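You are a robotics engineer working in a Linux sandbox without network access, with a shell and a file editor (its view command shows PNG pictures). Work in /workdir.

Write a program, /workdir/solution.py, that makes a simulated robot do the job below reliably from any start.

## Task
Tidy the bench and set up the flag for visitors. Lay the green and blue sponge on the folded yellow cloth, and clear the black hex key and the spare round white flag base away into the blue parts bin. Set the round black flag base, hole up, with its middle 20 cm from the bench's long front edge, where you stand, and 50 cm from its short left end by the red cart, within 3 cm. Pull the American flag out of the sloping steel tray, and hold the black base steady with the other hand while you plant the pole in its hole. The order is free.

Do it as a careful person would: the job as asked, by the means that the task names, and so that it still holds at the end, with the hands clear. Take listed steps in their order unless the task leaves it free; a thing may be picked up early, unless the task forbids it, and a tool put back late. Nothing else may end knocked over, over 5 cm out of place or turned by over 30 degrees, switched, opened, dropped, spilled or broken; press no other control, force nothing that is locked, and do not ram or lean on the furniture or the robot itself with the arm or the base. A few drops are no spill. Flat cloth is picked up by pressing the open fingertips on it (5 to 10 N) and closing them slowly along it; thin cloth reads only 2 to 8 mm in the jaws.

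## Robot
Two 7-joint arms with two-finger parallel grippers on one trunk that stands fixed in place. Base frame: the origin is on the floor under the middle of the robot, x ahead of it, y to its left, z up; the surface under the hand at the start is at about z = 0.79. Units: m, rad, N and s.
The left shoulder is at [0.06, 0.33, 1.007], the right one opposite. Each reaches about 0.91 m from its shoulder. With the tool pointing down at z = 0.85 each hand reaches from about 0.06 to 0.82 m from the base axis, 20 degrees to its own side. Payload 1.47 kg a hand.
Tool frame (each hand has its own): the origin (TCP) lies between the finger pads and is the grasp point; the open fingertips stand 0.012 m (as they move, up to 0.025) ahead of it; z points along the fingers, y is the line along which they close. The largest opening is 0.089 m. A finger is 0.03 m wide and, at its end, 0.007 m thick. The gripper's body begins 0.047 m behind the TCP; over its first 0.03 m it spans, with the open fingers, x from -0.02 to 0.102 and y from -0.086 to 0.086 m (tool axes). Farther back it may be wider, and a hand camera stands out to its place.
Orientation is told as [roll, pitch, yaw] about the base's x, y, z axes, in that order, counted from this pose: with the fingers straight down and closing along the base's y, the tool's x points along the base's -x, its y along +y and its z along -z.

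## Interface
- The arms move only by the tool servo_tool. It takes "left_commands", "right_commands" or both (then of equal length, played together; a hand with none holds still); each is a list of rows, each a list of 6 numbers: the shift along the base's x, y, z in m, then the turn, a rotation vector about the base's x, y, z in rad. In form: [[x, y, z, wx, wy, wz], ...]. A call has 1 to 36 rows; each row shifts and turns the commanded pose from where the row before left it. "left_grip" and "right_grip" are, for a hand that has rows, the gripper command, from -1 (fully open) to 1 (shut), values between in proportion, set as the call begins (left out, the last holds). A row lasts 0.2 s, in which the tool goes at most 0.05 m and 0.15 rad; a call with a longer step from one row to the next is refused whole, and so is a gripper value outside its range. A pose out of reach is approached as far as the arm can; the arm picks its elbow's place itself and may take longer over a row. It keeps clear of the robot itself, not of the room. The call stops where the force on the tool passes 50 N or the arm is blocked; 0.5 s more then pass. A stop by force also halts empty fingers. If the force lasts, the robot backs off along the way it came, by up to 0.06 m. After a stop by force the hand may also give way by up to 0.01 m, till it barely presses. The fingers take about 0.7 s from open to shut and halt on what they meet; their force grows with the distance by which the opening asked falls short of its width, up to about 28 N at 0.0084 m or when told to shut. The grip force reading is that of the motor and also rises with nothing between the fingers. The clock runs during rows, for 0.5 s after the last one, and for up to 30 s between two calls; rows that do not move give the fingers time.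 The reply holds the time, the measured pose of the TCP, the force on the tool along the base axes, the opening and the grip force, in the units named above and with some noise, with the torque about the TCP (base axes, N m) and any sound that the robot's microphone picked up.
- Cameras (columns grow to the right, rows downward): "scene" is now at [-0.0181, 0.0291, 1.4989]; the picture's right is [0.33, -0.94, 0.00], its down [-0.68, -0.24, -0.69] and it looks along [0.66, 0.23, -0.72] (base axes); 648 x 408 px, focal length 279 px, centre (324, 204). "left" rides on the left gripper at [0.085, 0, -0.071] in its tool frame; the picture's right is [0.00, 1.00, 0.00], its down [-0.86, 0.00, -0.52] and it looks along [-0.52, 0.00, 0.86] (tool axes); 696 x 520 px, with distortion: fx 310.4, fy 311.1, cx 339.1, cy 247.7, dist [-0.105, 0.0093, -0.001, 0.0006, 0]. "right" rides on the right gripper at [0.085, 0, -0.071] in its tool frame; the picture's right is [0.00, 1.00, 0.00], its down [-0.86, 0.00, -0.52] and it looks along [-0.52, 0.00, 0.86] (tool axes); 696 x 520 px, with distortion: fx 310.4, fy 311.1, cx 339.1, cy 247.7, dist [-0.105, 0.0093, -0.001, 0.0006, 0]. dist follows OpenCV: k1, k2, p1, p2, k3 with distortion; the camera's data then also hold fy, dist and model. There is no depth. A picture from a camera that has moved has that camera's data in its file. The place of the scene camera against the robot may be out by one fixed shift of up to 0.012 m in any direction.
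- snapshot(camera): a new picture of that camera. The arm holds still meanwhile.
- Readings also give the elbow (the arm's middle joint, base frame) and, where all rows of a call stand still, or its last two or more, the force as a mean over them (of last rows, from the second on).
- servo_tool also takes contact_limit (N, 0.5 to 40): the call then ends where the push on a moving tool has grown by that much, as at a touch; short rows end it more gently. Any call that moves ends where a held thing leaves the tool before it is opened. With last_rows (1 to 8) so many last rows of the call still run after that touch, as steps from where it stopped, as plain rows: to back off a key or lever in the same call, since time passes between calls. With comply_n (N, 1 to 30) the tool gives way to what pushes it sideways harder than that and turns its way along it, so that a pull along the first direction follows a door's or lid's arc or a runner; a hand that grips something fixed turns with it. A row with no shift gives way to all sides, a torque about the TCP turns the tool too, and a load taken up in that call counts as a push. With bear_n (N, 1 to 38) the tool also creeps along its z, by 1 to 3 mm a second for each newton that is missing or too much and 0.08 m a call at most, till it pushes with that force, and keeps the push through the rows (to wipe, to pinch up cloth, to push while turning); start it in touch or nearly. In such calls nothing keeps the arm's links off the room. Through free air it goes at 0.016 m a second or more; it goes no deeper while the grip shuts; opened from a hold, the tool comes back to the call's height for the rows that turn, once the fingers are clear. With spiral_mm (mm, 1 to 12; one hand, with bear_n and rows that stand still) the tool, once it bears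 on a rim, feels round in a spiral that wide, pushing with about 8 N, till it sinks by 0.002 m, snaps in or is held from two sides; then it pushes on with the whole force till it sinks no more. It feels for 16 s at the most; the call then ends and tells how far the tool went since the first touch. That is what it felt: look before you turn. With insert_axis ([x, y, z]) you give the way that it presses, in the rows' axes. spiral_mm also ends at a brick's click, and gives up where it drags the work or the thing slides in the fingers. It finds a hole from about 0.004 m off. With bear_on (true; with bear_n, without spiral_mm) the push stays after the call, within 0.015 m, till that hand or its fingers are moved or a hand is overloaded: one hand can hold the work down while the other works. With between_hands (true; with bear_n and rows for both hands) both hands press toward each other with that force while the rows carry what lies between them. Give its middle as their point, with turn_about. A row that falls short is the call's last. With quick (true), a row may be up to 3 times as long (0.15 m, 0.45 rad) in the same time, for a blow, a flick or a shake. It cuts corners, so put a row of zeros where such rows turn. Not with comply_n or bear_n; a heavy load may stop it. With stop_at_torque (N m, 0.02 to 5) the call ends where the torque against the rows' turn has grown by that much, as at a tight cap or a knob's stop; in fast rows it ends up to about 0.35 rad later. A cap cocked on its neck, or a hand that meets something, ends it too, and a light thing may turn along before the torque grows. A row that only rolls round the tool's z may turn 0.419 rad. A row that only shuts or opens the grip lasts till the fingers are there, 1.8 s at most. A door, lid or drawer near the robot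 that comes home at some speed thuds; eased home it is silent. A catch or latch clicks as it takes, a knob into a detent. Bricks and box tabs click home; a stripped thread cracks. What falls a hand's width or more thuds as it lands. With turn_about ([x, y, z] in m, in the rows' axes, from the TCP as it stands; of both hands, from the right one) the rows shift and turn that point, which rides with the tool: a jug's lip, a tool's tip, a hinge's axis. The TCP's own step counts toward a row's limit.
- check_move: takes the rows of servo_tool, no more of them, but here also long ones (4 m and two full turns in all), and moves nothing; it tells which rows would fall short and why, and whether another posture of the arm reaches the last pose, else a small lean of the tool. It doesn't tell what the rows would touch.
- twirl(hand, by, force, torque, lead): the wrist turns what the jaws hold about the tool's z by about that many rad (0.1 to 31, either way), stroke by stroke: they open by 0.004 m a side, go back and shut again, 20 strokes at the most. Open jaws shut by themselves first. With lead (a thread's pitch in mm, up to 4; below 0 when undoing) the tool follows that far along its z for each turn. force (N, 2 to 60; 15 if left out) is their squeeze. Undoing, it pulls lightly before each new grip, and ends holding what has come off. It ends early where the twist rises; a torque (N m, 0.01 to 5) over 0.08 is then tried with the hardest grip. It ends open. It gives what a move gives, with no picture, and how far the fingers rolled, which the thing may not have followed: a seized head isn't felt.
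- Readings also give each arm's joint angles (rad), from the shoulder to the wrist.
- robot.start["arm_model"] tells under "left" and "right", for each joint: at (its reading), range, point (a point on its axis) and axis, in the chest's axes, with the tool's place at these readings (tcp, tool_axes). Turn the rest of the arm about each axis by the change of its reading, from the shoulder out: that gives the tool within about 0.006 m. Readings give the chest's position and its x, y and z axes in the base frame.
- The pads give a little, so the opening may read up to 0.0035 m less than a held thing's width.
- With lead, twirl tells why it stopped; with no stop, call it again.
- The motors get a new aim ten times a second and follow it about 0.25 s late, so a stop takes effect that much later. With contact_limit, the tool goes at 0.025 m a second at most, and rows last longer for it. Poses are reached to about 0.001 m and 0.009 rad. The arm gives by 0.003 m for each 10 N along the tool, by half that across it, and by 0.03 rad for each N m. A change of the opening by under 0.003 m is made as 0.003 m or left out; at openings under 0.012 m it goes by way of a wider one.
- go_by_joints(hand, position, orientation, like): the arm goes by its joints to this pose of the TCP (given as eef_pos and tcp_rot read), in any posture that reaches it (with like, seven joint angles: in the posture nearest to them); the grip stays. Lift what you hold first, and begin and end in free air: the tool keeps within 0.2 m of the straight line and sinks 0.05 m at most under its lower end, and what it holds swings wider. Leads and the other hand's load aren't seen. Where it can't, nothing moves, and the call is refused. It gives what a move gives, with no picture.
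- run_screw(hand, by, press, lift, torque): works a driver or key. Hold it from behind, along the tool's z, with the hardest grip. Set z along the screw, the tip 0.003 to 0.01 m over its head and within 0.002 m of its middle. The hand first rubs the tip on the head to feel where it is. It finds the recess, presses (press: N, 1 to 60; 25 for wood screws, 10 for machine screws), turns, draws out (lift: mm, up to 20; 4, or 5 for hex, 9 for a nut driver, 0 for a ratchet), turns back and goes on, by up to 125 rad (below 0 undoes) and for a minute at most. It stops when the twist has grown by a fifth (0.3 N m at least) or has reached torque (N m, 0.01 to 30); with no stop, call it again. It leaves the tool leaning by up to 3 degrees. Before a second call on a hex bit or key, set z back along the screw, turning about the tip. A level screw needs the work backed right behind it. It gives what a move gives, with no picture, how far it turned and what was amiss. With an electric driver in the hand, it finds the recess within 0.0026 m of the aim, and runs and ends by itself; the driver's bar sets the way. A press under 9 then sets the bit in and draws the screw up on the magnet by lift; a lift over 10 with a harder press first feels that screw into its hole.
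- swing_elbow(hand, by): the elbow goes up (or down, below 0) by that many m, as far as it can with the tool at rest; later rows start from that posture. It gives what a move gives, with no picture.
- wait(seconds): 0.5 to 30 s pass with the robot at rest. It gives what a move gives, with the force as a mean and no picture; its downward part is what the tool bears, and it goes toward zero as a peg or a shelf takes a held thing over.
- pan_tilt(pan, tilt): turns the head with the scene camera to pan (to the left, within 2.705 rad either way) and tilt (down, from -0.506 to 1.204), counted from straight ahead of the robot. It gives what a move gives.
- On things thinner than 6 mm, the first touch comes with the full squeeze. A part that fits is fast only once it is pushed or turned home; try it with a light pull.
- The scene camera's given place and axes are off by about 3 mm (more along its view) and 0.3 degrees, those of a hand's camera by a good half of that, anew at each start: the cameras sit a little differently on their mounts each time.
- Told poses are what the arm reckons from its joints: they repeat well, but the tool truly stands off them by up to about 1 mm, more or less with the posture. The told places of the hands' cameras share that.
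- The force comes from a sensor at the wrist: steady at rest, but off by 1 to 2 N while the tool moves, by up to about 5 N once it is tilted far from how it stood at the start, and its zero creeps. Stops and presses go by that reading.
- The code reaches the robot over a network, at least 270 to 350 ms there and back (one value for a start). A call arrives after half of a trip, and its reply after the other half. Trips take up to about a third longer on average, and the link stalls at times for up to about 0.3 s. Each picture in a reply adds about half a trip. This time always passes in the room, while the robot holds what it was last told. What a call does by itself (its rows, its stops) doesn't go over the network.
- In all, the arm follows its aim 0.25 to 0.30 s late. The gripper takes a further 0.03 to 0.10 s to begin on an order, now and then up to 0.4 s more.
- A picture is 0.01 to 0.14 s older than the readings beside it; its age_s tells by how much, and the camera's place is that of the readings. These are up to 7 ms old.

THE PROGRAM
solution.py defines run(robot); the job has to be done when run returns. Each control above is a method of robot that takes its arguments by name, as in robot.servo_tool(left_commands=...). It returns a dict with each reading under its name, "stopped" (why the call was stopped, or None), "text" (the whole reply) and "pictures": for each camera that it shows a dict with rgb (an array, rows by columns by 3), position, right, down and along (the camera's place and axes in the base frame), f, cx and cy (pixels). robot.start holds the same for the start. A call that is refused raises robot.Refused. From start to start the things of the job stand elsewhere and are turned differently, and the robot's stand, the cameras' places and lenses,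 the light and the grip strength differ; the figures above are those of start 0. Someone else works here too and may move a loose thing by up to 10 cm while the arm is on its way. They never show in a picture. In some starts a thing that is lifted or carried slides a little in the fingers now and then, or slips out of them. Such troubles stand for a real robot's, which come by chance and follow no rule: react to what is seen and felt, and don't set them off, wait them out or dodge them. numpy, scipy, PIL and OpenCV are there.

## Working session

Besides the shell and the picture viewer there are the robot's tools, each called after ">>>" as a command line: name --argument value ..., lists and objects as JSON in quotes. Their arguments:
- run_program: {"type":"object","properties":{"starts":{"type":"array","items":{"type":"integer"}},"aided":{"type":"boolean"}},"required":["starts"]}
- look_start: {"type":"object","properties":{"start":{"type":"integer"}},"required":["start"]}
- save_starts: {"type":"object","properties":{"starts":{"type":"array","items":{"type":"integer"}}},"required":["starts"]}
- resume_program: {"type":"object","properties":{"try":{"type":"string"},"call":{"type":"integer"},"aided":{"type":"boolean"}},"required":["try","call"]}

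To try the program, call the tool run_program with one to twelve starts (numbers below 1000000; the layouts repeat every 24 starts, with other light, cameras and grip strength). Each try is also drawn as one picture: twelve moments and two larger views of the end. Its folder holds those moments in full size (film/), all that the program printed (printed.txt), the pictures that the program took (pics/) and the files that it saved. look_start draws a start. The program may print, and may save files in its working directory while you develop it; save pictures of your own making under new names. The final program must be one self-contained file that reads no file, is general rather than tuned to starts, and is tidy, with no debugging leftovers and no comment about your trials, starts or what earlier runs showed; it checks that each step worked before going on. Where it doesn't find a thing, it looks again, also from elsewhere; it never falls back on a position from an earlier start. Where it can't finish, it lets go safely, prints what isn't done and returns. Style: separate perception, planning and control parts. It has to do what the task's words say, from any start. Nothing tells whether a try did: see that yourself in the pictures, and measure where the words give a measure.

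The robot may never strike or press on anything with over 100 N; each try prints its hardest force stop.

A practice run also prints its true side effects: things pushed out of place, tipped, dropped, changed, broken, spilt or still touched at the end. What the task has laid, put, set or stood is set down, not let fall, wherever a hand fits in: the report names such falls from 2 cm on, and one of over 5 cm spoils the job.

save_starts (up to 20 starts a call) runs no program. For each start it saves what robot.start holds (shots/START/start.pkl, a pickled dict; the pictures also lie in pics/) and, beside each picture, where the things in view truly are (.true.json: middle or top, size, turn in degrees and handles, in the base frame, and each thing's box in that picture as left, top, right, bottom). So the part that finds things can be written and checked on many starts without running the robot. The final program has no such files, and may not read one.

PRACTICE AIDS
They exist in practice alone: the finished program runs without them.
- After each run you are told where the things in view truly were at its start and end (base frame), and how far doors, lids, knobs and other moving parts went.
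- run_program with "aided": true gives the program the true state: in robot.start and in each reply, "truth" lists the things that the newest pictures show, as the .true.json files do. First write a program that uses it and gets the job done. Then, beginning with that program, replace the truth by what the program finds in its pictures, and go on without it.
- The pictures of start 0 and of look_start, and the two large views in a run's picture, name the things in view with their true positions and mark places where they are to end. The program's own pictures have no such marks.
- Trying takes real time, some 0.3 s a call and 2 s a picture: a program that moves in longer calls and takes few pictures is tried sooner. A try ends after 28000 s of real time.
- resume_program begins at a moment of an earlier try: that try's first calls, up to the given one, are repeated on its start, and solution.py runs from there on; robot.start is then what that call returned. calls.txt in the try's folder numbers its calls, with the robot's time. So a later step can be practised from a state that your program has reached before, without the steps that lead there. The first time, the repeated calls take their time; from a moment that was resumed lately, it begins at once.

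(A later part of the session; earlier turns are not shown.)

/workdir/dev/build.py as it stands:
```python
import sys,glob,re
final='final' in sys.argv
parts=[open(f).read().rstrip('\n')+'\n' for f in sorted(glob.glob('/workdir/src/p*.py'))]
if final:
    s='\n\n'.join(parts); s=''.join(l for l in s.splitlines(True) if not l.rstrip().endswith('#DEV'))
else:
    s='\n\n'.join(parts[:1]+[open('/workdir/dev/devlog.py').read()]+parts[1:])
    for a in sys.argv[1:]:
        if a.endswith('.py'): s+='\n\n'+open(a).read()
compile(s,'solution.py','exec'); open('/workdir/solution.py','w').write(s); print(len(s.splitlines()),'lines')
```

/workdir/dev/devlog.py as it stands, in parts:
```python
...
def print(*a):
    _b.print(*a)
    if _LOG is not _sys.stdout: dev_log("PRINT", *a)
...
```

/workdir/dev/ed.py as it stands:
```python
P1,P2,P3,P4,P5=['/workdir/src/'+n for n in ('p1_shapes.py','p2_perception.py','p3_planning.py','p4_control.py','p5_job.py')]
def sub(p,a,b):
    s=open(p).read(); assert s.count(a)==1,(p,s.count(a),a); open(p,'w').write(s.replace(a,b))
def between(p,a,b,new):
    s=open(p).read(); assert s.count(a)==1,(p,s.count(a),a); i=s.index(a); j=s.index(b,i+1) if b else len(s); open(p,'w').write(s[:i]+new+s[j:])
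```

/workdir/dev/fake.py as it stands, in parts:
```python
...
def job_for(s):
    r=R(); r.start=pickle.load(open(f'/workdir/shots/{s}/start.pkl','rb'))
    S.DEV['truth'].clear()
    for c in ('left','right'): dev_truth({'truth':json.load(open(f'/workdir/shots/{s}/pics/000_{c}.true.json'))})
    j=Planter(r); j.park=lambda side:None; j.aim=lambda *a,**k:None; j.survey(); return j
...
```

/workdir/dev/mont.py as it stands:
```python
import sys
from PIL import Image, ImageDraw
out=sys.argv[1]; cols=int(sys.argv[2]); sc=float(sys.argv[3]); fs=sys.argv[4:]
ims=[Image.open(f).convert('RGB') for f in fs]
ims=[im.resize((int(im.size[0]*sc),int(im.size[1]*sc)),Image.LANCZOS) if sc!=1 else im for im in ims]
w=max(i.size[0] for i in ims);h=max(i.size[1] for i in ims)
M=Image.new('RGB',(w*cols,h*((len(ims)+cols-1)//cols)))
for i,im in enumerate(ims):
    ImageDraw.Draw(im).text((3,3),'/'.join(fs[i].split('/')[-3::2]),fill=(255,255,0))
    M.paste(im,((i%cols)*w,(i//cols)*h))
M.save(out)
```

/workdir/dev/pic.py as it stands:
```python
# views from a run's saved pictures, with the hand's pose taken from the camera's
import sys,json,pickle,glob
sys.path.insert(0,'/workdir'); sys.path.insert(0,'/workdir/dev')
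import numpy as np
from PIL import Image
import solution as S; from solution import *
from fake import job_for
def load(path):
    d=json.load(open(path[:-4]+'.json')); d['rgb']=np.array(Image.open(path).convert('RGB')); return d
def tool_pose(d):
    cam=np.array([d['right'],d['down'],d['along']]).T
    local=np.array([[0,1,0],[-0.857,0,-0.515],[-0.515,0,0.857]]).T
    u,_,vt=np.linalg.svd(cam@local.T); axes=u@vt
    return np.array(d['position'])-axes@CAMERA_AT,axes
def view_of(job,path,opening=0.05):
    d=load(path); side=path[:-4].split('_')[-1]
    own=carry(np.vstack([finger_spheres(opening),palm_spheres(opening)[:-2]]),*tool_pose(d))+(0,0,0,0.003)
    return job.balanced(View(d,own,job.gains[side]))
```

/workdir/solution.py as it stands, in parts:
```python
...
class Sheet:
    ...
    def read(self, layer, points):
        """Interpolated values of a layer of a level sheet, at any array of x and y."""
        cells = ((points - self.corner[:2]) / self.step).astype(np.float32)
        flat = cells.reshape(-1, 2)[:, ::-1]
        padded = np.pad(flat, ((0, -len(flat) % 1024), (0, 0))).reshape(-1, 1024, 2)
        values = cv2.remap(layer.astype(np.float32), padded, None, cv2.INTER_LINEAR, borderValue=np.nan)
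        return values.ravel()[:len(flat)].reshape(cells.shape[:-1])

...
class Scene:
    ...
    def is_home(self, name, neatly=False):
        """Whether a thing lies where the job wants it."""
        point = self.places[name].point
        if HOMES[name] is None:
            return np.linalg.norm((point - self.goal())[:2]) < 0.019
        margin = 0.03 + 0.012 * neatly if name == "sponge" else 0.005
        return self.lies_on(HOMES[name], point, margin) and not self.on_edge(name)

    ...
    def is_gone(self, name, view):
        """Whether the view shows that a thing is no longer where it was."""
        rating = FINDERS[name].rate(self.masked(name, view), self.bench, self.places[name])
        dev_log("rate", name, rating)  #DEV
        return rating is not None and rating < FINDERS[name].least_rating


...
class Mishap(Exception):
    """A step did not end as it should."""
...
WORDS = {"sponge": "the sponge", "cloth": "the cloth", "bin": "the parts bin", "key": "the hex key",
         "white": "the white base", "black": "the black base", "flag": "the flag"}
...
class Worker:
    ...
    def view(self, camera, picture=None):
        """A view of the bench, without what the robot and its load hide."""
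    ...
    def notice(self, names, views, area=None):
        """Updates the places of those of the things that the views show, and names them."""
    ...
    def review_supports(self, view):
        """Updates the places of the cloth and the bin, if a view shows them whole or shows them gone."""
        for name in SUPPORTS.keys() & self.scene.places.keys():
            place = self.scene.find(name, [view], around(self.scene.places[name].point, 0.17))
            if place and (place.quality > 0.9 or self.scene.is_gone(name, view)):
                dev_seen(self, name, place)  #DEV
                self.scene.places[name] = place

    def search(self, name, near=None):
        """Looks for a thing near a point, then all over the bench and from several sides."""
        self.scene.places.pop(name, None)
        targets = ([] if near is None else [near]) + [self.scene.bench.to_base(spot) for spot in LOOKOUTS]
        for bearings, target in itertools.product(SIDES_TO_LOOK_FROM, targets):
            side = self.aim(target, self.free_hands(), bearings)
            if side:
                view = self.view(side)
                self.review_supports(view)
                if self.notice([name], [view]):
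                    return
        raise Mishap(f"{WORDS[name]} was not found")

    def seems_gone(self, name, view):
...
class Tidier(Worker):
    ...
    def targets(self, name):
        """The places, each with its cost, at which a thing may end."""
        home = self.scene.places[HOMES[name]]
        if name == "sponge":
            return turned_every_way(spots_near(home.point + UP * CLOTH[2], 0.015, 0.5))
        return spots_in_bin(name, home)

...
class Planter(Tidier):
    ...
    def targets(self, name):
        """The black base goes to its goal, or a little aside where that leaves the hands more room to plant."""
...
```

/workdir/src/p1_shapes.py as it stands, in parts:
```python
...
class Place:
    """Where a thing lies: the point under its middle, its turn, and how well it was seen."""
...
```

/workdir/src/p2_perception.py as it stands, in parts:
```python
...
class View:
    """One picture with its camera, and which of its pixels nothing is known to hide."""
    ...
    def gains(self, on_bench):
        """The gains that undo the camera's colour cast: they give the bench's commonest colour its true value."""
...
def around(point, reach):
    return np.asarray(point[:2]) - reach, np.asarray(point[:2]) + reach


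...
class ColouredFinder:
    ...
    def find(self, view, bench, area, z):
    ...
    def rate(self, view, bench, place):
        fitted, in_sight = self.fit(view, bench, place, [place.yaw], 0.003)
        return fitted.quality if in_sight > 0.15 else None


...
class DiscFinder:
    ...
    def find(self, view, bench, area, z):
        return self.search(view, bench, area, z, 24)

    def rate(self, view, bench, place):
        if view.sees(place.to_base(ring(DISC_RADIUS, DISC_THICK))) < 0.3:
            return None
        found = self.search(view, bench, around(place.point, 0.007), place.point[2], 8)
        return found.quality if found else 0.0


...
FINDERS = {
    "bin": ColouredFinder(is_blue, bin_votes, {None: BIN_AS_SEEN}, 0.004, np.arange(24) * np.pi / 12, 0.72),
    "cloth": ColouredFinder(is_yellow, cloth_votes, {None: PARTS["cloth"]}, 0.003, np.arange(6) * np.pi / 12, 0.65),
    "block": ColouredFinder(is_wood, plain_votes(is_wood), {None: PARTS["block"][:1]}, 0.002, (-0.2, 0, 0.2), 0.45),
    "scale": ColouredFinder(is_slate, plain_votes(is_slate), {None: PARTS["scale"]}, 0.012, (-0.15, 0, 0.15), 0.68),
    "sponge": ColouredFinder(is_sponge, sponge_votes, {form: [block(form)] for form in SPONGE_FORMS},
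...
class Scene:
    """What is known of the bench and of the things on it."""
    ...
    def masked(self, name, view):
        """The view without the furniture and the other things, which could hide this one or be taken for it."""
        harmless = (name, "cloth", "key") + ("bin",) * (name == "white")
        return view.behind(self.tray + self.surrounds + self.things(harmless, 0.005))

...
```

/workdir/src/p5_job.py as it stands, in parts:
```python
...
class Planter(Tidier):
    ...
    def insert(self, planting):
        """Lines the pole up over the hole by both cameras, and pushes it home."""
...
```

```bash
cd /workdir; python3 dev/mont.py /tmp/m.png 3 0.6 runs/081_start402/pics/{219_left,225_right,230_left,234_left,237_left,240_left}.png; grep -n "SUPPORTS =\|FINDERS =" -A10 src/p*.py | head -50; grep -n "seen bin" runs/081_start402/log.txt | head; grep -n "bench" runs/081_start402/log.txt | head -3
```

```text
src/p1_shapes.py:49:SUPPORTS = {"cloth": (CLOTH[2],), "bin": (0.004, 0.014, 0.024)}
src/p1_shapes.py-50-
src/p1_shapes.py-51-
src/p1_shapes.py-52-def unit(v):
src/p1_shapes.py-53-    v = np.asarray(v, float)
src/p1_shapes.py-54-    return v / np.linalg.norm(v, axis=-1, keepdims=True)
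src/p1_shapes.py-55-
src/p1_shapes.py-56-
src/p1_shapes.py-57-def turn(vector):
src/p1_shapes.py-58-    return Rotation.from_rotvec(vector).as_matrix()
src/p1_shapes.py-59-
--
src/p2_perception.py:689:FINDERS = {
src/p2_perception.py-690-    "bin": ColouredFinder(is_blue, bin_votes, {None: BIN_AS_SEEN}, 0.004, np.arange(24) * np.pi / 12, 0.72),
src/p2_perception.py-691-    "cloth": ColouredFinder(is_yellow, cloth_votes, {None: PARTS["cloth"]}, 0.003, np.arange(6) * np.pi / 12, 0.65),
src/p2_perception.py-692-    "block": ColouredFinder(is_wood, plain_votes(is_wood), {None: PARTS["block"][:1]}, 0.002, (-0.2, 0, 0.2), 0.45),
src/p2_perception.py-693-    "scale": ColouredFinder(is_slate, plain_votes(is_slate), {None: PARTS["scale"]}, 0.012, (-0.15, 0, 0.15), 0.68),
src/p2_perception.py-694-    "sponge": ColouredFinder(is_sponge, sponge_votes, {form: [block(form)] for form in SPONGE_FORMS},
src/p2_perception.py-695-                             0.0012, np.arange(12) * np.pi / 12, 0.8),
src/p2_perception.py-696-    "white": DiscFinder(whiteness, 0.4, 0.7),
src/p2_perception.py-697-    "black": DiscFinder(darkness, 0.14, 0.6),
src/p2_perception.py-698-    "key": KeyFinder()}
src/p2_perception.py-699-
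3:[  0] seen bin [0.3551 0.0675 0.79  ] yaw 78 q 0.94 None err [ 6.1 -0.5] tyaw 169.0 tilt 0
298:[187] seen bin [0.343  0.0626 0.79  ] yaw 81 q 0.90 None err [-6.  -5.4] tyaw 169.0 tilt 0
326:[206] seen bin [0.3491 0.0748 0.79  ] yaw 78 q 0.90 None err [0.1 6.8] tyaw 169.0 tilt 0
1:[  0] bench fit 943 347 0.85
2:[  0] bench [0.264 0.586 0.79 ] 0.0 goal [0.469 0.077 0.79 ]
```

View /tmp/m.png

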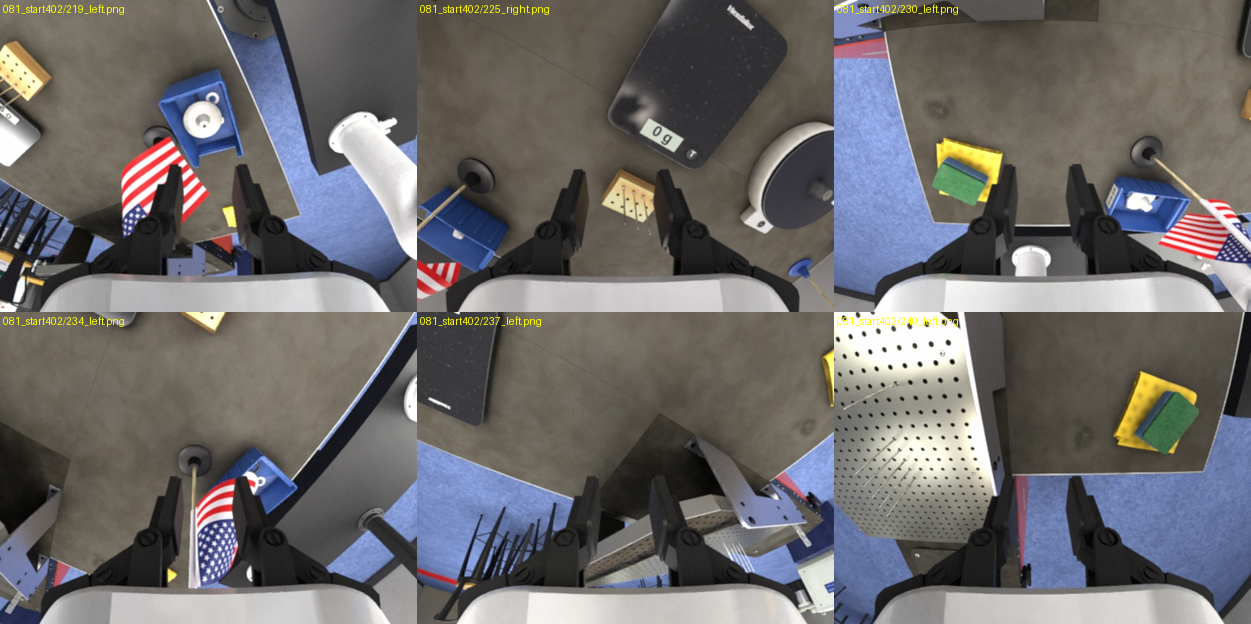

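```bash
cd /workdir; cat > /tmp/t1.py <<'E'
import sys; sys.path.insert(0,'/workdir/dev')
from pic import *
job=job_for(18)
job.scene=Scene(Place(np.array([0.264,0.586,0.79]),0.0))
job.scene.places['bin']=Place(np.array([0.3551,0.0675,0.79]),np.radians(78))
job.scene.places['white']=Place(np.array([0.3517,0.0703,0.794]))
job.scene.places['black']=Place(np.array([0.469,0.077,0.79]))
d=load('runs/081_start402/pics/219_left.png')
job.gains['left']=View(load('runs/081_start402/pics/000_left.png')).gains(in_front) if glob.glob('runs/081_start402/pics/000_left.png') else 1.0
v=view_of(job,'runs/081_start402/pics/219_left.png',0.034)
sc=job.scene
print(FINDERS['white'].rate(sc.masked('white',v),sc.bench,sc.places['white']))
print(sc.find('white',[v],around(sc.places['white'].point,0.06)))
print(sc.find('white',[v]))
for z in (0.79,0.794,0.804,0.814,0.824):
    print(z,FINDERS['white'].find(sc.masked('white',v),sc.bench,around(sc.places['white'].point,0.06),z))
E
python3 /tmp/t1.py 2>&1 | tail -8; ls runs/081_start402/pics | head -5
```

```text
0.32979685068130493
Place(point=array([0.3506, 0.0692, 0.814 ]), yaw=0.0, quality=0.9375, form=None)
None
0.79 Place(point=array([0.3632, 0.0853, 0.79  ]), yaw=0.0, quality=0.26014143228530884, form=None)
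0.794 Place(point=array([0.3617, 0.0828, 0.794 ]), yaw=0.0, quality=0.2666932940483093, form=None)
0.804 Place(point=array([0.3515, 0.0721, 0.804 ]), yaw=0.0, quality=0.5588229298591614, form=None)
0.814 Place(point=array([0.3507, 0.0693, 0.814 ]), yaw=0.0, quality=0.9375, form=None)
0.824 Place(point=array([0.3479, 0.0623, 0.824 ]), yaw=0.0, quality=1.0, form=None)
000_left.json
000_left.png
000_right.json
000_right.png
000_scene.json
```

```bash
cd /workdir; cat > /tmp/e.py <<'E'
import sys; sys.path.insert(0,'/workdir/dev')
from ed import *
sub(P5,'''                view = self.view(side)
                self.review_supports(view)
                if self.scene.is_gone(name, view) or not self.scene.is_home(name):
''','''                view, area = self.view(side), around(self.scene.places[name].point, 0.06)
                self.review_supports(view)
                gone = self.scene.is_gone(name, view) and not self.notice([name], [view], area)
                if gone or not self.scene.is_home(name):
''')
sub(P5,'''                if self.notice([name], [view]):
                    return
        raise Mishap(f"{WORDS[name]} was not found")
''','''                if self.notice([name], [view]) or target is near and self.notice([name], [view], around(near, 0.06)):
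                    return
        raise Mishap(f"{WORDS[name]} was not found")
''')
E
python3 /tmp/e.py; python3 dev/build.py final; awk 'length>120{print FILENAME": "FNR": "length}' solution.py; python3 -m pyflakes solution.py 2>&1 | head; grep -n "DEV\|dev_\|truth\|open(" solution.py | head; sed -n 1,60p solution.py
```

```text
2790 lines
python3.13: No module named pyflakes
"""Tidy the bench and plant the flag with a two-armed robot.

The parts, in order: shapes (sizes of the things, the furniture and the hands), perception
(pictures to places), planning (places to arm postures and paths), control (guarded moves)
and the job itself. Lengths are in m, angles in rad, forces in N, all in the base frame.
"""
import copy
import heapq
import itertools
from contextlib import suppress
from dataclasses import dataclass, field, replace

import cv2
import numpy as np
from numpy.lib.stride_tricks import sliding_window_view
from scipy.spatial import ConvexHull
from scipy.spatial.transform import Rotation

# ======================================================================================
# Shapes
# ======================================================================================

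BENCH_Z = 0.79
BENCH_DEPTH, BENCH_LENGTH = 0.76, 1.38
EDGE_TRIM = np.array([0.005, -0.009])
BENCH_COLOUR = np.array([1.04, 1.0, 0.88])
GOAL_ON_BENCH = (0.20, -0.50) + EDGE_TRIM

SPONGE = (0.089, 0.060, 0.032)
CLOTH = (0.123, 0.123, 0.018)
BIN = (0.150, 0.100, 0.065)
BLOCK = (0.055, 0.075, 0.027)
SCALE = (0.215, 0.165, 0.022)
PIN_HEIGHT = 0.105
KEY_LONG, KEY_SHORT, KEY_THICK = 0.0925, 0.0335, 0.005
DISC_RADIUS, DISC_THICK = 0.036, 0.005
BOSS_RADIUS, BOSS_HEIGHT, BOSS_TAPER = 0.009, 0.032, 0.3
HOLE_DEPTH = 0.025
POLE_LENGTH, POLE_BARE, POLE_RADIUS = 0.278, 0.151, 0.0025
POLE_GRIP = 0.10
FULL_OPENING = 0.089
CAMERA_AT = np.array([0.085, 0.0, -0.071])

UP = np.array([0.0, 0.0, 1.0])
TOOL_DOWN = np.diag([-1.0, 1.0, -1.0])
SIDES = ("left", "right")
HOMES = {"sponge": "cloth", "key": "bin", "white": "bin", "black": None}
THIN = ("key", "flag")
SUPPORTS = {"cloth": (CLOTH[2],), "bin": (0.004, 0.014, 0.024)}


def unit(v):
    v = np.asarray(v, float)
    return v / np.linalg.norm(v, axis=-1, keepdims=True)


def turn(vector):
    return Rotation.from_rotvec(vector).as_matrix()
```

```bash
cd /workdir; cat > dev/lint.py <<'E'
import ast,re,collections
src=open('/workdir/solution.py').read(); t=ast.parse(src)
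words=collections.Counter(re.findall(r'[A-Za-z_][A-Za-z_0-9]*',src))
defs=[]
for n in ast.walk(t):
    if isinstance(n,(ast.FunctionDef,ast.ClassDef)): defs.append(n.name)
    if isinstance(n,(ast.Import,ast.ImportFrom)): defs+=[a.asname or a.name for a in n.names]
for n in t.body:
    if isinstance(n,ast.Assign):
        for x in ast.walk(n.targets[0]):
            if isinstance(x,ast.Name): defs.append(x.id)
print('unused:',[d for d in defs if words[d]<2 and d!='run' and not d.startswith('__')])
# unused locals / args
for f in ast.walk(t):
    if isinstance(f,ast.FunctionDef):
        st={x.id for x in ast.walk(f) if isinstance(x,ast.Name) and isinstance(x.ctx,ast.Store)}|{a.arg for a in f.args.args}
        ld={x.id for x in ast.walk(f) if isinstance(x,ast.Name) and isinstance(x.ctx,ast.Load)}
        u=st-ld-{'_','self'}
        if u: print(f.name,f.lineno,u)
import builtins,symtable
top=symtable.symtable(src,'s','exec'); g={s.get_name() for s in top.get_symbols() if s.is_assigned() or s.is_imported() or s.is_namespace()}
def walk(tb):
    for s in tb.get_symbols():
        if s.is_global() and s.get_name() not in g and not hasattr(builtins,s.get_name()): print('undefined',tb.get_name(),s.get_name())
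    for c in tb.get_children(): walk(c)
walk(top)
for i,l in enumerate(src.splitlines(),1):
    if '#' in l and not l.startswith('# ') : print(i,l)
E
python3 dev/lint.py; cp solution.py /tmp/final_a.py; cp -r src /tmp/src_bak_m
```

```text
unused: []
rate 731 {'bench'}
```

>>> run_program --starts '[576,577,578,579,580,581,582,583,584,585,586,587]'

```text
start 576: the program ran to its end; ended at 429 s after 181 calls; force stops 0; side effects: none; picture: runs/082_start576/film.png
truly, at the start (base frame, m): sponge middle [0.713, 0.174, 0.806]; folded cleaning cloth middle [0.478, 0.298, 0.8], turned -106.0 degrees; flag desk stand middle [0.668, 0.011, 0.806], turned 26.0 degrees; demo bench top [0.69, -0.16, 0.79], turned -90.0 degrees; small american flag middle [0.778, 0.282, 1.081], turned 124.0 degrees; black stand's hole top [0.668, 0.011, 0.797], turned 26.0 degrees; flag desk stand middle [0.651, 0.325, 0.806], turned -115.0 degrees; parts bin middle [0.361, 0.103, 0.822], turned -3.0 degrees; hex key middle [0.622, 0.125, 0.792], turned 82.0 degrees
truly, at the end (base frame, m): sponge middle [0.482, 0.304, 0.826]; folded cleaning cloth middle [0.478, 0.298, 0.8], turned -106.0 degrees; flag desk stand middle [0.517, 0.026, 0.806], turned 53.0 degrees; demo bench top [0.69, -0.16, 0.79], turned -90.0 degrees; small american flag middle [0.523, 0.026, 0.937], turned 76.0 degrees; black stand's hole top [0.517, 0.026, 0.797], turned 53.0 degrees; flag desk stand middle [0.358, 0.105, 0.822], turned -122.0 degrees; parts bin middle [0.361, 0.103, 0.822], turned -3.0 degrees; hex key middle [0.347, 0.099, 0.796], turned 87.0 degrees
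truly, parts that move: kitchen scale tare button slides from 0 (shut) to 2 (open) mm: -0 at the start, -0 to -0 on the way, -0 at the end
With the black base: it slides out of the left hand.
With the white base: the left hand lost what it held.
The bench is tidy and the flag stands.

start 577: the program ran to its end; ended at 375 s after 163 calls; force stops 0; side effects: none; picture: runs/082_start577/film.png
truly, at the start (base frame, m): sponge middle [0.764, 0.03, 0.806]; folded cleaning cloth middle [0.442, 0.288, 0.8], turned 21.0 degrees; flag desk stand middle [0.644, -0.125, 0.806], turned 175.0 degrees; demo bench top [0.69, -0.26, 0.79], turned -90.0 degrees; small american flag middle [0.778, 0.182, 1.081], turned 124.0 degrees; black stand's hole top [0.644, -0.125, 0.797], turned 175.0 degrees; flag desk stand middle [0.661, 0.286, 0.806], turned -117.0 degrees; parts bin middle [0.378, -0.139, 0.822], turned 100.0 degrees; hex key middle [0.502, 0.089, 0.792], turned 34.0 degrees
truly, at the end (base frame, m): sponge middle [0.444, 0.29, 0.826]; folded cleaning cloth middle [0.442, 0.288, 0.8], turned 21.0 degrees; flag desk stand middle [0.531, -0.078, 0.806], turned -153.0 degrees; demo bench top [0.69, -0.26, 0.79], turned -90.0 degrees; small american flag middle [0.533, -0.072, 0.937], turned 114.0 degrees; black stand's hole top [0.531, -0.078, 0.797], turned -153.0 degrees; flag desk stand middle [0.375, -0.142, 0.821], turned 176.0 degrees; parts bin middle [0.378, -0.139, 0.822], turned 100.0 degrees
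truly, parts that move: kitchen scale tare button slides from 0 (shut) to 2 (open) mm: -0 at the start, -0 to -0 on the way, -0 at the end
The bench is tidy and the flag stands.

start 578: the program ran to its end; ended at 359 s after 156 calls; force stops 0; side effects: none; picture: runs/082_start578/film.png
truly, at the start (base frame, m): sponge middle [0.746, 0.301, 0.806]; folded cleaning cloth middle [0.396, 0.611, 0.8], turned -44.0 degrees; flag desk stand middle [0.514, 0.139, 0.806], turned 177.0 degrees; demo bench top [0.59, 0.04, 0.79], turned -90.0 degrees; small american flag middle [0.678, 0.482, 1.081], turned 124.0 degrees; black stand's hole top [0.514, 0.139, 0.797], turned 177.0 degrees; flag desk stand middle [0.542, 0.59, 0.806], turned 16.0 degrees; parts bin middle [0.298, 0.402, 0.822], turned 107.0 degrees; hex key middle [0.539, 0.44, 0.792], turned 49.0 degrees; locating pin middle [0.548, 0.0, 0.845], turned -90.0 degrees; locating pin middle [0.548, -0.018, 0.845], turned -90.0 degrees; locating pin middle [0.548, -0.036, 0.845], turned -90.0 degrees
truly, at the end (base frame, m): sponge middle [0.396, 0.607, 0.826]; folded cleaning cloth middle [0.396, 0.611, 0.8], turned -44.0 degrees; flag desk stand middle [0.419, 0.226, 0.806], turned -163.0 degrees; demo bench top [0.59, 0.04, 0.79], turned -90.0 degrees; small american flag middle [0.423, 0.228, 0.937], turned 77.0 degrees; black stand's hole top [0.419, 0.226, 0.797], turned -163.0 degrees; flag desk stand middle [0.303, 0.404, 0.822], turned -39.0 degrees; parts bin middle [0.298, 0.402, 0.822], turned 107.0 degrees; hex key middle [0.31, 0.389, 0.796], turned -163.0 degrees; small checkered flag middle [0.534, -0.577, 0.937], turned 90.0 degrees; flag cloth middle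 [0.576, -0.558, 0.968], its own corners [[0.535, -0.573, 0.949], [0.609, -0.535, 0.889], [0.616, -0.623, 0.94], [0.538, -0.57, 1.05]], 37% lying open; washer middle [0.268, 0.416, 0.795], turned -163.0 degrees; flag cloth middle [0.467, 0.238, 0.968], its own corners [[0.424, 0.232, 0.949], [0.507, 0.255, 0.891], [0.499, 0.167, 0.941], [0.427, 0.234, 1.05]], 39% lying open; flag desk stand middle [0.53, -0.58, 0.806], turned -90.0 degrees
truly, parts that move: kitchen scale tare button slides from 0 (shut) to 2 (open) mm: -0 at the start, -0 to -0 on the way, -0 at the end; turntable plate turns from 0 (shut) to 360 (open) degrees: 0 at the start, 0 to 0 on the way, 0 at the end
The bench is tidy and the flag stands.

start 579: the program ran to its end; ended at 455 s after 183 calls; force stops 0; side effects: none; picture: runs/082_start579/film.png
truly, at the start (base frame, m): sponge middle [0.727, 0.075, 0.806]; folded cleaning cloth middle [0.376, 0.312, 0.8], turned 99.0 degrees; flag desk stand middle [0.659, -0.134, 0.806], turned -98.0 degrees; demo bench top [0.69, -0.26, 0.79], turned -90.0 degrees; small american flag middle [0.778, 0.182, 1.081], turned 124.0 degrees; black stand's hole top [0.659, -0.134, 0.797], turned -98.0 degrees; flag desk stand middle [0.634, 0.204, 0.806], turned 108.0 degrees; parts bin middle [0.381, -0.134, 0.822], turned -100.0 degrees; hex key middle [0.446, 0.13, 0.792], turned 1.0 degrees
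truly, at the end (base frame, m): sponge middle [0.377, 0.315, 0.826]; folded cleaning cloth middle [0.375, 0.309, 0.8], turned 98.0 degrees; flag desk stand middle [0.532, -0.074, 0.806], turned -62.0 degrees; demo bench top [0.69, -0.26, 0.79], turned -90.0 degrees; small american flag middle [0.534, -0.068, 0.937], turned 113.0 degrees; black stand's hole top [0.532, -0.074, 0.797], turned -62.0 degrees; flag desk stand middle [0.379, -0.139, 0.821], turned 109.0 degrees; parts bin middle [0.381, -0.134, 0.822], turned -100.0 degrees; hex key middle [0.38, -0.121, 0.796], turned -10.0 degrees
truly, parts that move: kitchen scale tare button slides from 0 (shut) to 2 (open) mm: -0 at the start, -0 to -0 on the way, -0 at the end; button slides from 0 (shut) to 2 (open) mm: -0 at the start, -0 to -0 on the way, -0 at the end
With the hex key: the left hand lost what it held.
The bench is tidy and the flag stands.

start 580: the program ran to its end; ended at 365 s after 158 calls; force stops 0; side effects: none; picture: runs/082_start580/film.png
truly, at the start (base frame, m): sponge middle [0.759, 0.254, 0.806]; folded cleaning cloth middle [0.435, 0.469, 0.8], turned 15.0 degrees; flag desk stand middle [0.668, 0.124, 0.806], turned 108.0 degrees; demo bench top [0.74, -0.01, 0.79], turned -90.0 degrees; small american flag middle [0.828, 0.432, 1.081], turned 124.0 degrees; black stand's hole top [0.668, 0.124, 0.797], turned 108.0 degrees; flag desk stand middle [0.659, 0.533, 0.806], turned -128.0 degrees; parts bin middle [0.433, 0.309, 0.822], turned 91.0 degrees; hex key middle [0.628, 0.398, 0.792], turned 97.0 degrees
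truly, at the end (base frame, m): sponge middle [0.434, 0.472, 0.826]; folded cleaning cloth middle [0.435, 0.469, 0.8], turned 15.0 degrees; flag desk stand middle [0.564, 0.177, 0.806], turned 113.0 degrees; demo bench top [0.74, -0.01, 0.79], turned -90.0 degrees; small american flag middle [0.566, 0.183, 0.937], turned 118.0 degrees; black stand's hole top [0.564, 0.177, 0.797], turned 113.0 degrees; flag desk stand middle [0.436, 0.307, 0.822], turned -120.0 degrees; parts bin middle [0.433, 0.309, 0.822], turned 91.0 degrees; hex key middle [0.437, 0.322, 0.796], turned 0.0 degrees; small checkered flag middle [0.684, -0.627, 0.937], turned 90.0 degrees; flag cloth middle [0.726, -0.608, 0.968], its own corners [[0.685, -0.623, 0.949], [0.759, -0.585, 0.889], [0.766, -0.673, 0.94], [0.688, -0.62, 1.05]], 37% lying open; washer middle [0.408, 0.33, 0.795], turned -179.0 degrees
truly, parts that move: turntable plate turns from 0 (shut) to 360 (open) degrees: 0 at the start, 0 to 0 on the way, 0 at the end
The bench is tidy and the flag stands.

start 581: the program ran to its end; ended at 382 s after 163 calls; force stops 0; side effects: none; picture: runs/082_start581/film.png
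truly, at the start (base frame, m): sponge middle [0.801, 0.194, 0.806]; folded cleaning cloth middle [0.32, 0.571, 0.8], turned -135.0 degrees; flag desk stand middle [0.615, 0.18, 0.806], turned -90.0 degrees; demo bench top [0.64, -0.01, 0.79], turned -90.0 degrees; small american flag middle [0.728, 0.432, 1.081], turned 124.0 degrees; black stand's hole top [0.615, 0.18, 0.797], turned -90.0 degrees; flag desk stand middle [0.585, 0.483, 0.806], turned 170.0 degrees; parts bin middle [0.338, 0.239, 0.822], turned 159.0 degrees; hex key middle [0.475, 0.512, 0.792], turned -124.0 degrees; small checkered flag middle [0.584, -0.627, 0.937], turned 90.0 degrees; flag cloth middle [0.626, -0.608, 0.968], its own corners [[0.585, -0.623, 0.949], [0.659, -0.585, 0.889], [0.666, -0.673, 0.94], [0.588, -0.62, 1.05]], 37% lying open
truly, at the end (base frame, m): sponge middle [0.322, 0.568, 0.826]; folded cleaning cloth middle [0.32, 0.571, 0.8], turned -135.0 degrees; flag desk stand middle [0.464, 0.174, 0.806], turned -123.0 degrees; demo bench top [0.64, -0.01, 0.79], turned -90.0 degrees; small american flag middle [0.463, 0.181, 0.937], turned 143.0 degrees; black stand's hole top [0.464, 0.174, 0.797], turned -123.0 degrees; flag desk stand middle [0.333, 0.241, 0.821], turned 100.0 degrees; parts bin middle [0.338, 0.239, 0.822], turned 159.0 degrees; hex key middle [0.349, 0.23, 0.796], turned -111.0 degrees; small checkered flag middle [0.584, -0.627, 0.937], turned 90.0 degrees; flag cloth middle [0.626, -0.608, 0.968], its own corners [[0.585, -0.623, 0.949], [0.659, -0.585, 0.889], [0.666, -0.673, 0.94], [0.588, -0.62, 1.05]], 37% lying open; flag cloth middle [0.468, 0.227, 0.968], its own corners [[0.459, 0.184, 0.949], [0.467, 0.269, 0.89], [0.546, 0.236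, 0.944], [0.458, 0.189, 1.05]], 38% lying open; flag desk stand middle [0.58, -0.63, 0.806], turned -90.0 degrees
truly, parts that move: kitchen scale tare button slides from 0 (shut) to 2 (open) mm: -0 at the start, -0 to -0 on the way, -0 at the end
The bench is tidy and the flag stands.

start 582: the program ran to its end; ended at 411 s after 180 calls; force stops 0; side effects: none; picture: runs/082_start582/film.png
truly, at the start (base frame, m): sponge middle [0.605, 0.168, 0.806]; folded cleaning cloth middle [0.459, 0.422, 0.8], turned -150.0 degrees; flag desk stand middle [0.636, 0.053, 0.806], turned 107.0 degrees; demo bench top [0.69, -0.16, 0.79], turned -90.0 degrees; small american flag middle [0.778, 0.282, 1.081], turned 124.0 degrees; black stand's hole top [0.636, 0.053, 0.797], turned 107.0 degrees; flag desk stand middle [0.664, 0.318, 0.806], turned -55.0 degrees; parts bin middle [0.374, 0.156, 0.822], turned 143.0 degrees; hex key middle [0.512, 0.24, 0.792], turned -91.0 degrees; washer middle [0.341, 0.149, 0.795], turned -127.0 degrees; bolt middle [0.386, 0.147, 0.803], turned -127.0 degrees
truly, at the end (base frame, m): sponge middle [0.457, 0.411, 0.826]; folded cleaning cloth middle [0.459, 0.422, 0.8], turned -150.0 degrees; flag desk stand middle [0.517, 0.023, 0.806], turned 103.0 degrees; demo bench top [0.69, -0.16, 0.79], turned -90.0 degrees; small american flag middle [0.521, 0.029, 0.937], turned 108.0 degrees; black stand's hole top [0.517, 0.023, 0.797], turned 103.0 degrees; flag desk stand middle [0.37, 0.154, 0.821], turned -69.0 degrees; parts bin middle [0.374, 0.156, 0.822], turned 143.0 degrees; hex key middle [0.385, 0.142, 0.796], turned -125.0 degrees
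With the hex key: the left hand lost what it held.
With the white base: the left hand lost what it held.
The bench is tidy and the flag stands.

start 583: the program ran to its end; ended at 377 s after 177 calls; force stops 0; side effects: none; picture: runs/082_start583/film.png
truly, at the start (base frame, m): sponge middle [0.519, -0.001, 0.806]; folded cleaning cloth middle [0.401, 0.459, 0.8], turned 130.0 degrees; flag desk stand middle [0.693, -0.032, 0.806], turned -90.0 degrees; demo bench top [0.69, -0.16, 0.79], turned -90.0 degrees; small american flag middle [0.778, 0.282, 1.081], turned 124.0 degrees; black stand's hole top [0.693, -0.032, 0.797], turned -90.0 degrees; flag desk stand middle [0.682, 0.376, 0.806], turned 116.0 degrees; parts bin middle [0.368, 0.019, 0.822], turned 11.0 degrees; hex key middle [0.403, 0.304, 0.792], turned 95.0 degrees; bolt middle [0.353, 0.016, 0.803], turned 101.0 degrees; nut middle [0.394, 0.004, 0.798], turned 101.0 degrees; washer middle [0.385, 0.048, 0.795], turned 101.0 degrees
truly, at the end (base frame, m): sponge middle [0.399, 0.458, 0.826]; folded cleaning cloth middle [0.401, 0.459, 0.8], turned 130.0 degrees; flag desk stand middle [0.513, 0.028, 0.806], turned -110.0 degrees; demo bench top [0.69, -0.16, 0.79], turned -90.0 degrees; small american flag middle [0.518, 0.03, 0.937], turned 76.0 degrees; black stand's hole top [0.513, 0.028, 0.797], turned -110.0 degrees; flag desk stand middle [0.375, 0.021, 0.82], turned 39.0 degrees; parts bin middle [0.368, 0.019, 0.822], turned 11.0 degrees; hex key middle [0.355, 0.017, 0.796], turned 100.0 degrees
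truly, parts that move: kitchen scale tare button slides from 0 (shut) to 2 (open) mm: -0 at the start, -0 to -0 on the way, -0 at the end
The bench is tidy and the flag stands.

start 584: the program ran to its end; ended at 474 s after 199 calls; force stops 0; side effects: none; picture: runs/082_start584/film.png
truly, at the start (base frame, m): sponge middle [0.772, -0.124, 0.806]; folded cleaning cloth middle [0.381, 0.254, 0.8], turned 37.0 degrees; flag desk stand middle [0.64, -0.162, 0.806], turned -66.0 degrees; demo bench top [0.69, -0.26, 0.79], turned -90.0 degrees; small american flag middle [0.778, 0.182, 1.081], turned 124.0 degrees; black stand's hole top [0.64, -0.162, 0.797], turned -66.0 degrees; flag desk stand middle [0.639, 0.269, 0.806], turned 9.0 degrees; parts bin middle [0.376, -0.089, 0.822], turned 8.0 degrees; hex key middle [0.718, 0.137, 0.792], turned 162.0 degrees; bolt middle [0.361, -0.091, 0.803], turned 98.0 degrees; nut middle [0.4, -0.106, 0.798], turned 98.0 degrees; washer middle [0.394, -0.061, 0.795], turned 98.0 degrees
truly, at the end (base frame, m): sponge middle [0.378, 0.254, 0.826]; folded cleaning cloth middle [0.381, 0.254, 0.8], turned 37.0 degrees; flag desk stand middle [0.513, -0.077, 0.806], turned -72.0 degrees; demo bench top [0.69, -0.26, 0.79], turned -90.0 degrees; small american flag middle [0.516, -0.071, 0.937], turned 94.0 degrees; black stand's hole top [0.513, -0.077, 0.797], turned -72.0 degrees; flag desk stand middle [0.375, -0.091, 0.821], turned -51.0 degrees; parts bin middle [0.376, -0.089, 0.822], turned 8.0 degrees; hex key middle [0.39, -0.086, 0.796], turned -83.0 degrees
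truly, parts that move: kitchen scale tare button slides from 0 (shut) to 2 (open) mm: -0 at the start, -0 to -0 on the way, -0 at the end
With the black base: the right hand lost what it held.
The bench is tidy and the flag stands.

start 585: the program ran to its end; ended at 575 s after 248 calls; force stops 0; side effects: none; picture: runs/082_start585/film.png
truly, at the start (base frame, m): sponge middle [0.783, 0.025, 0.806]; folded cleaning cloth middle [0.533, 0.395, 0.8], turned -147.0 degrees; flag desk stand middle [0.613, -0.084, 0.806], turned -87.0 degrees; demo bench top [0.64, -0.21, 0.79], turned -90.0 degrees; small american flag middle [0.728, 0.232, 1.081], turned 124.0 degrees; black stand's hole top [0.613, -0.084, 0.797], turned -87.0 degrees; flag desk stand middle [0.58, 0.252, 0.806], turned -90.0 degrees; parts bin middle [0.354, -0.173, 0.822], turned -63.0 degrees; hex key middle [0.37, 0.24, 0.792], turned 73.0 degrees
truly, at the end (base frame, m): sponge middle [0.531, 0.393, 0.826]; folded cleaning cloth middle [0.534, 0.394, 0.8], turned -148.0 degrees; flag desk stand middle [0.465, -0.029, 0.806], turned -77.0 degrees; demo bench top [0.64, -0.21, 0.79], turned -90.0 degrees; small american flag middle [0.466, -0.024, 0.937], turned 147.0 degrees; black stand's hole top [0.465, -0.029, 0.797], turned -77.0 degrees; flag desk stand middle [0.356, -0.174, 0.821], turned 129.0 degrees; parts bin middle [0.354, -0.173, 0.822], turned -63.0 degrees; hex key middle [0.347, -0.158, 0.796], turned 27.0 degrees
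truly, parts that move: kitchen scale tare button slides from 0 (shut) to 2 (open) mm: -0 at the start, -0 to -0 on the way, -0 at the end; button slides from 0 (shut) to 2 (open) mm: -0 at the start, -0 to -0 on the way, -0 at the end
With the flag: the left hand lost what it held.
With the flag: the left hand lost what it held.
The bench is tidy and the flag stands.

start 586: the program ran to its end; ended at 414 s after 174 calls; force stops 0; side effects: none; picture: runs/082_start586/film.png
truly, at the start (base frame, m): sponge middle [0.811, 0.125, 0.806]; folded cleaning cloth middle [0.52, 0.355, 0.8], turned -28.0 degrees; flag desk stand middle [0.747, -0.161, 0.806], turned -82.0 degrees; demo bench top [0.79, -0.26, 0.79], turned -90.0 degrees; small american flag middle [0.878, 0.182, 1.081], turned 124.0 degrees; black stand's hole top [0.747, -0.161, 0.797], turned -82.0 degrees; flag desk stand middle [0.784, 0.282, 0.806], turned 85.0 degrees; parts bin middle [0.505, -0.05, 0.822], turned -4.0 degrees; hex key middle [0.637, 0.077, 0.792], turned -90.0 degrees; bolt middle [0.49, -0.049, 0.803], turned 86.0 degrees; nut middle [0.525, -0.072, 0.798], turned 86.0 degrees; washer middle [0.529, -0.027, 0.795], turned 86.0 degrees
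truly, at the end (base frame, m): sponge middle [0.516, 0.356, 0.826]; folded cleaning cloth middle [0.52, 0.355, 0.8], turned -28.0 degrees; flag desk stand middle [0.626, -0.074, 0.806], turned 37.0 degrees; demo bench top [0.79, -0.26, 0.79], turned -90.0 degrees; small american flag middle [0.627, -0.068, 0.937], turned 124.0 degrees; black stand's hole top [0.626, -0.074, 0.797], turned 37.0 degrees; flag desk stand middle [0.512, -0.049, 0.82], turned 70.0 degrees; parts bin middle [0.505, -0.05, 0.822], turned -4.0 degrees; hex key middle [0.527, -0.055, 0.796], turned -94.0 degrees
truly, parts that move: button slides from 0 (shut) to 2 (open) mm: -0 at the start, -0 to -0 on the way, -0 at the end; kitchen scale tare button slides from 0 (shut) to 2 (open) mm: -0 at the start, -0 to -0 on the way, -0 at the end
The bench is tidy and the flag stands.

start 587: the program ran to its end; ended at 488 s after 215 calls; force stops 0; side effects: none; picture: runs/082_start587/film.png
truly, at the start (base frame, m): sponge middle [0.572, -0.157, 0.806]; folded cleaning cloth middle [0.4, 0.344, 0.8], turned 58.0 degrees; flag desk stand middle [0.562, 0.082, 0.806], turned 74.0 degrees; demo bench top [0.64, -0.21, 0.79], turned -90.0 degrees; small american flag middle [0.728, 0.232, 1.081], turned 124.0 degrees; black stand's hole top [0.562, 0.082, 0.797], turned 74.0 degrees; flag desk stand middle [0.607, 0.329, 0.806], turned 50.0 degrees; parts bin middle [0.318, -0.091, 0.822], turned 37.0 degrees; hex key middle [0.662, 0.03, 0.792], turned -61.0 degrees; flag cloth middle [0.747, 0.291, 1.105], its own corners [[0.725, 0.239, 1.092], [0.757, 0.33, 1.024], [0.829, 0.296, 1.088], [0.726, 0.264, 1.189]], 35% lying open; bolt middle [0.306, -0.1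, 0.803], turned 127.0 degrees; nut middle [0.348, -0.094, 0.798], turned 127.0 degrees; washer middle [0.321, -0.058, 0.795], turned 127.0 degrees
truly, at the end (base frame, m): sponge middle [0.399, 0.342, 0.826]; folded cleaning cloth middle [0.4, 0.344, 0.8], turned 58.0 degrees; flag desk stand middle [0.466, -0.024, 0.806], turned 17.0 degrees; demo bench top [0.64, -0.21, 0.79], turned -90.0 degrees; small american flag middle [0.469, -0.018, 0.937], turned 116.0 degrees; black stand's hole top [0.466, -0.024, 0.797], turned 17.0 degrees; flag desk stand middle [0.317, -0.086, 0.82], turned -67.0 degrees; parts bin middle [0.318, -0.091, 0.822], turned 37.0 degrees; hex key middle [0.33, -0.081, 0.796], turned -52.0 degrees
truly, parts that move: kitchen scale tare button slides from 0 (shut) to 2 (open) mm: -0 at the start, -0 to -0 on the way, -0 at the end; button slides from 0 (shut) to 2 (open) mm: -0 at the start, -0 to -0 on the way, -0 at the end; turntable plate turns from 0 (shut) to 360 (open) degrees: 0 at the start, 0 to 0 on the way, 0 at the end
With the black base: the left hand lost what it held.
With the black base: it slides out of the left hand.
With the black base: the left hand lost what it held.
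The bench is tidy and the flag stands.
```

View /workdir/runs/082_start577/film.png

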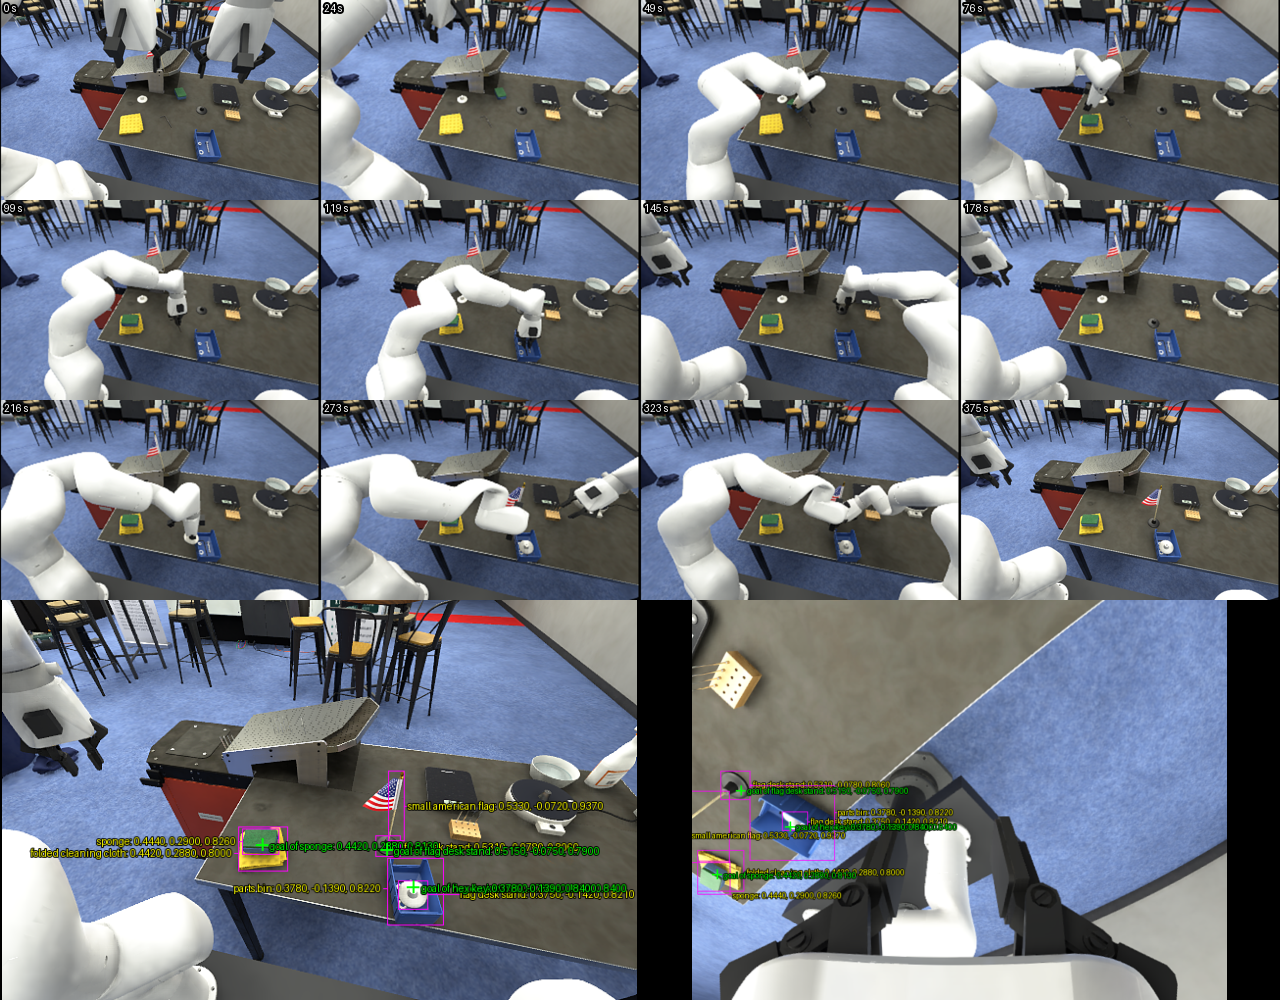

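View /workdir/runs/082_start585/film.png

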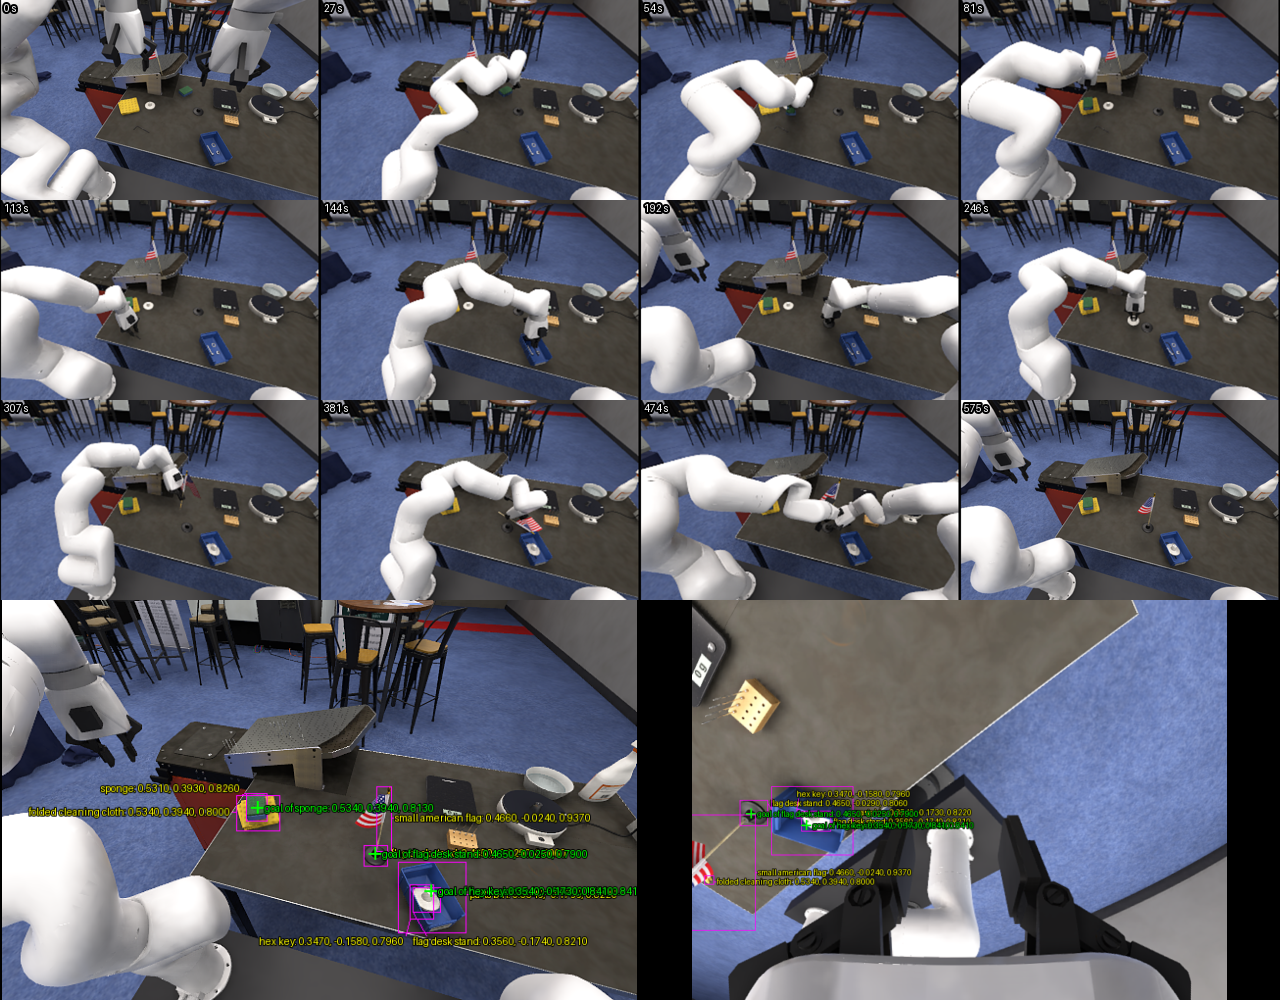

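```bash
cd /workdir; ls runs/082_start577 runs/082_start577/pics | grep -v json
```

```text
runs/082_start577:
calls.txt
film
film.png
pics
printed.txt
solution.py

runs/082_start577/pics:
000_left.png
000_right.png
000_scene.png
009_left.png
013_left.png
025_left.png
034_left.png
038_left.png
042_left.png
054_left.png
063_left.png
070_right.png
074_right.png
087_right.png
092_left.png
096_left.png
108_left.png
116_left.png
118_left.png
121_left.png
124_left.png
135_right.png
137_left.png
138_right.png
141_right.png
144_left.png
147_left.png
148_right.png
152_right.png
157_right.png
161_right.png
165_right.png
169_right.png
184_left.png
189_right.png
192_left.png
195_right.png
```

```bash
cd /workdir; python3 - <<'E'
from PIL import Image
fs=['054_left','063_left','108_left','116_left','192_left','195_right']
W=Image.new('RGB',(696*3*2//3,520*2*2//3))
for i,f in enumerate(fs):
    W.paste(Image.open(f'runs/082_start577/pics/{f}.png').resize((464,346)),(i%3*464,i//3*346))
W.save('/tmp/m.png')
E
```

```text
(no output)
```

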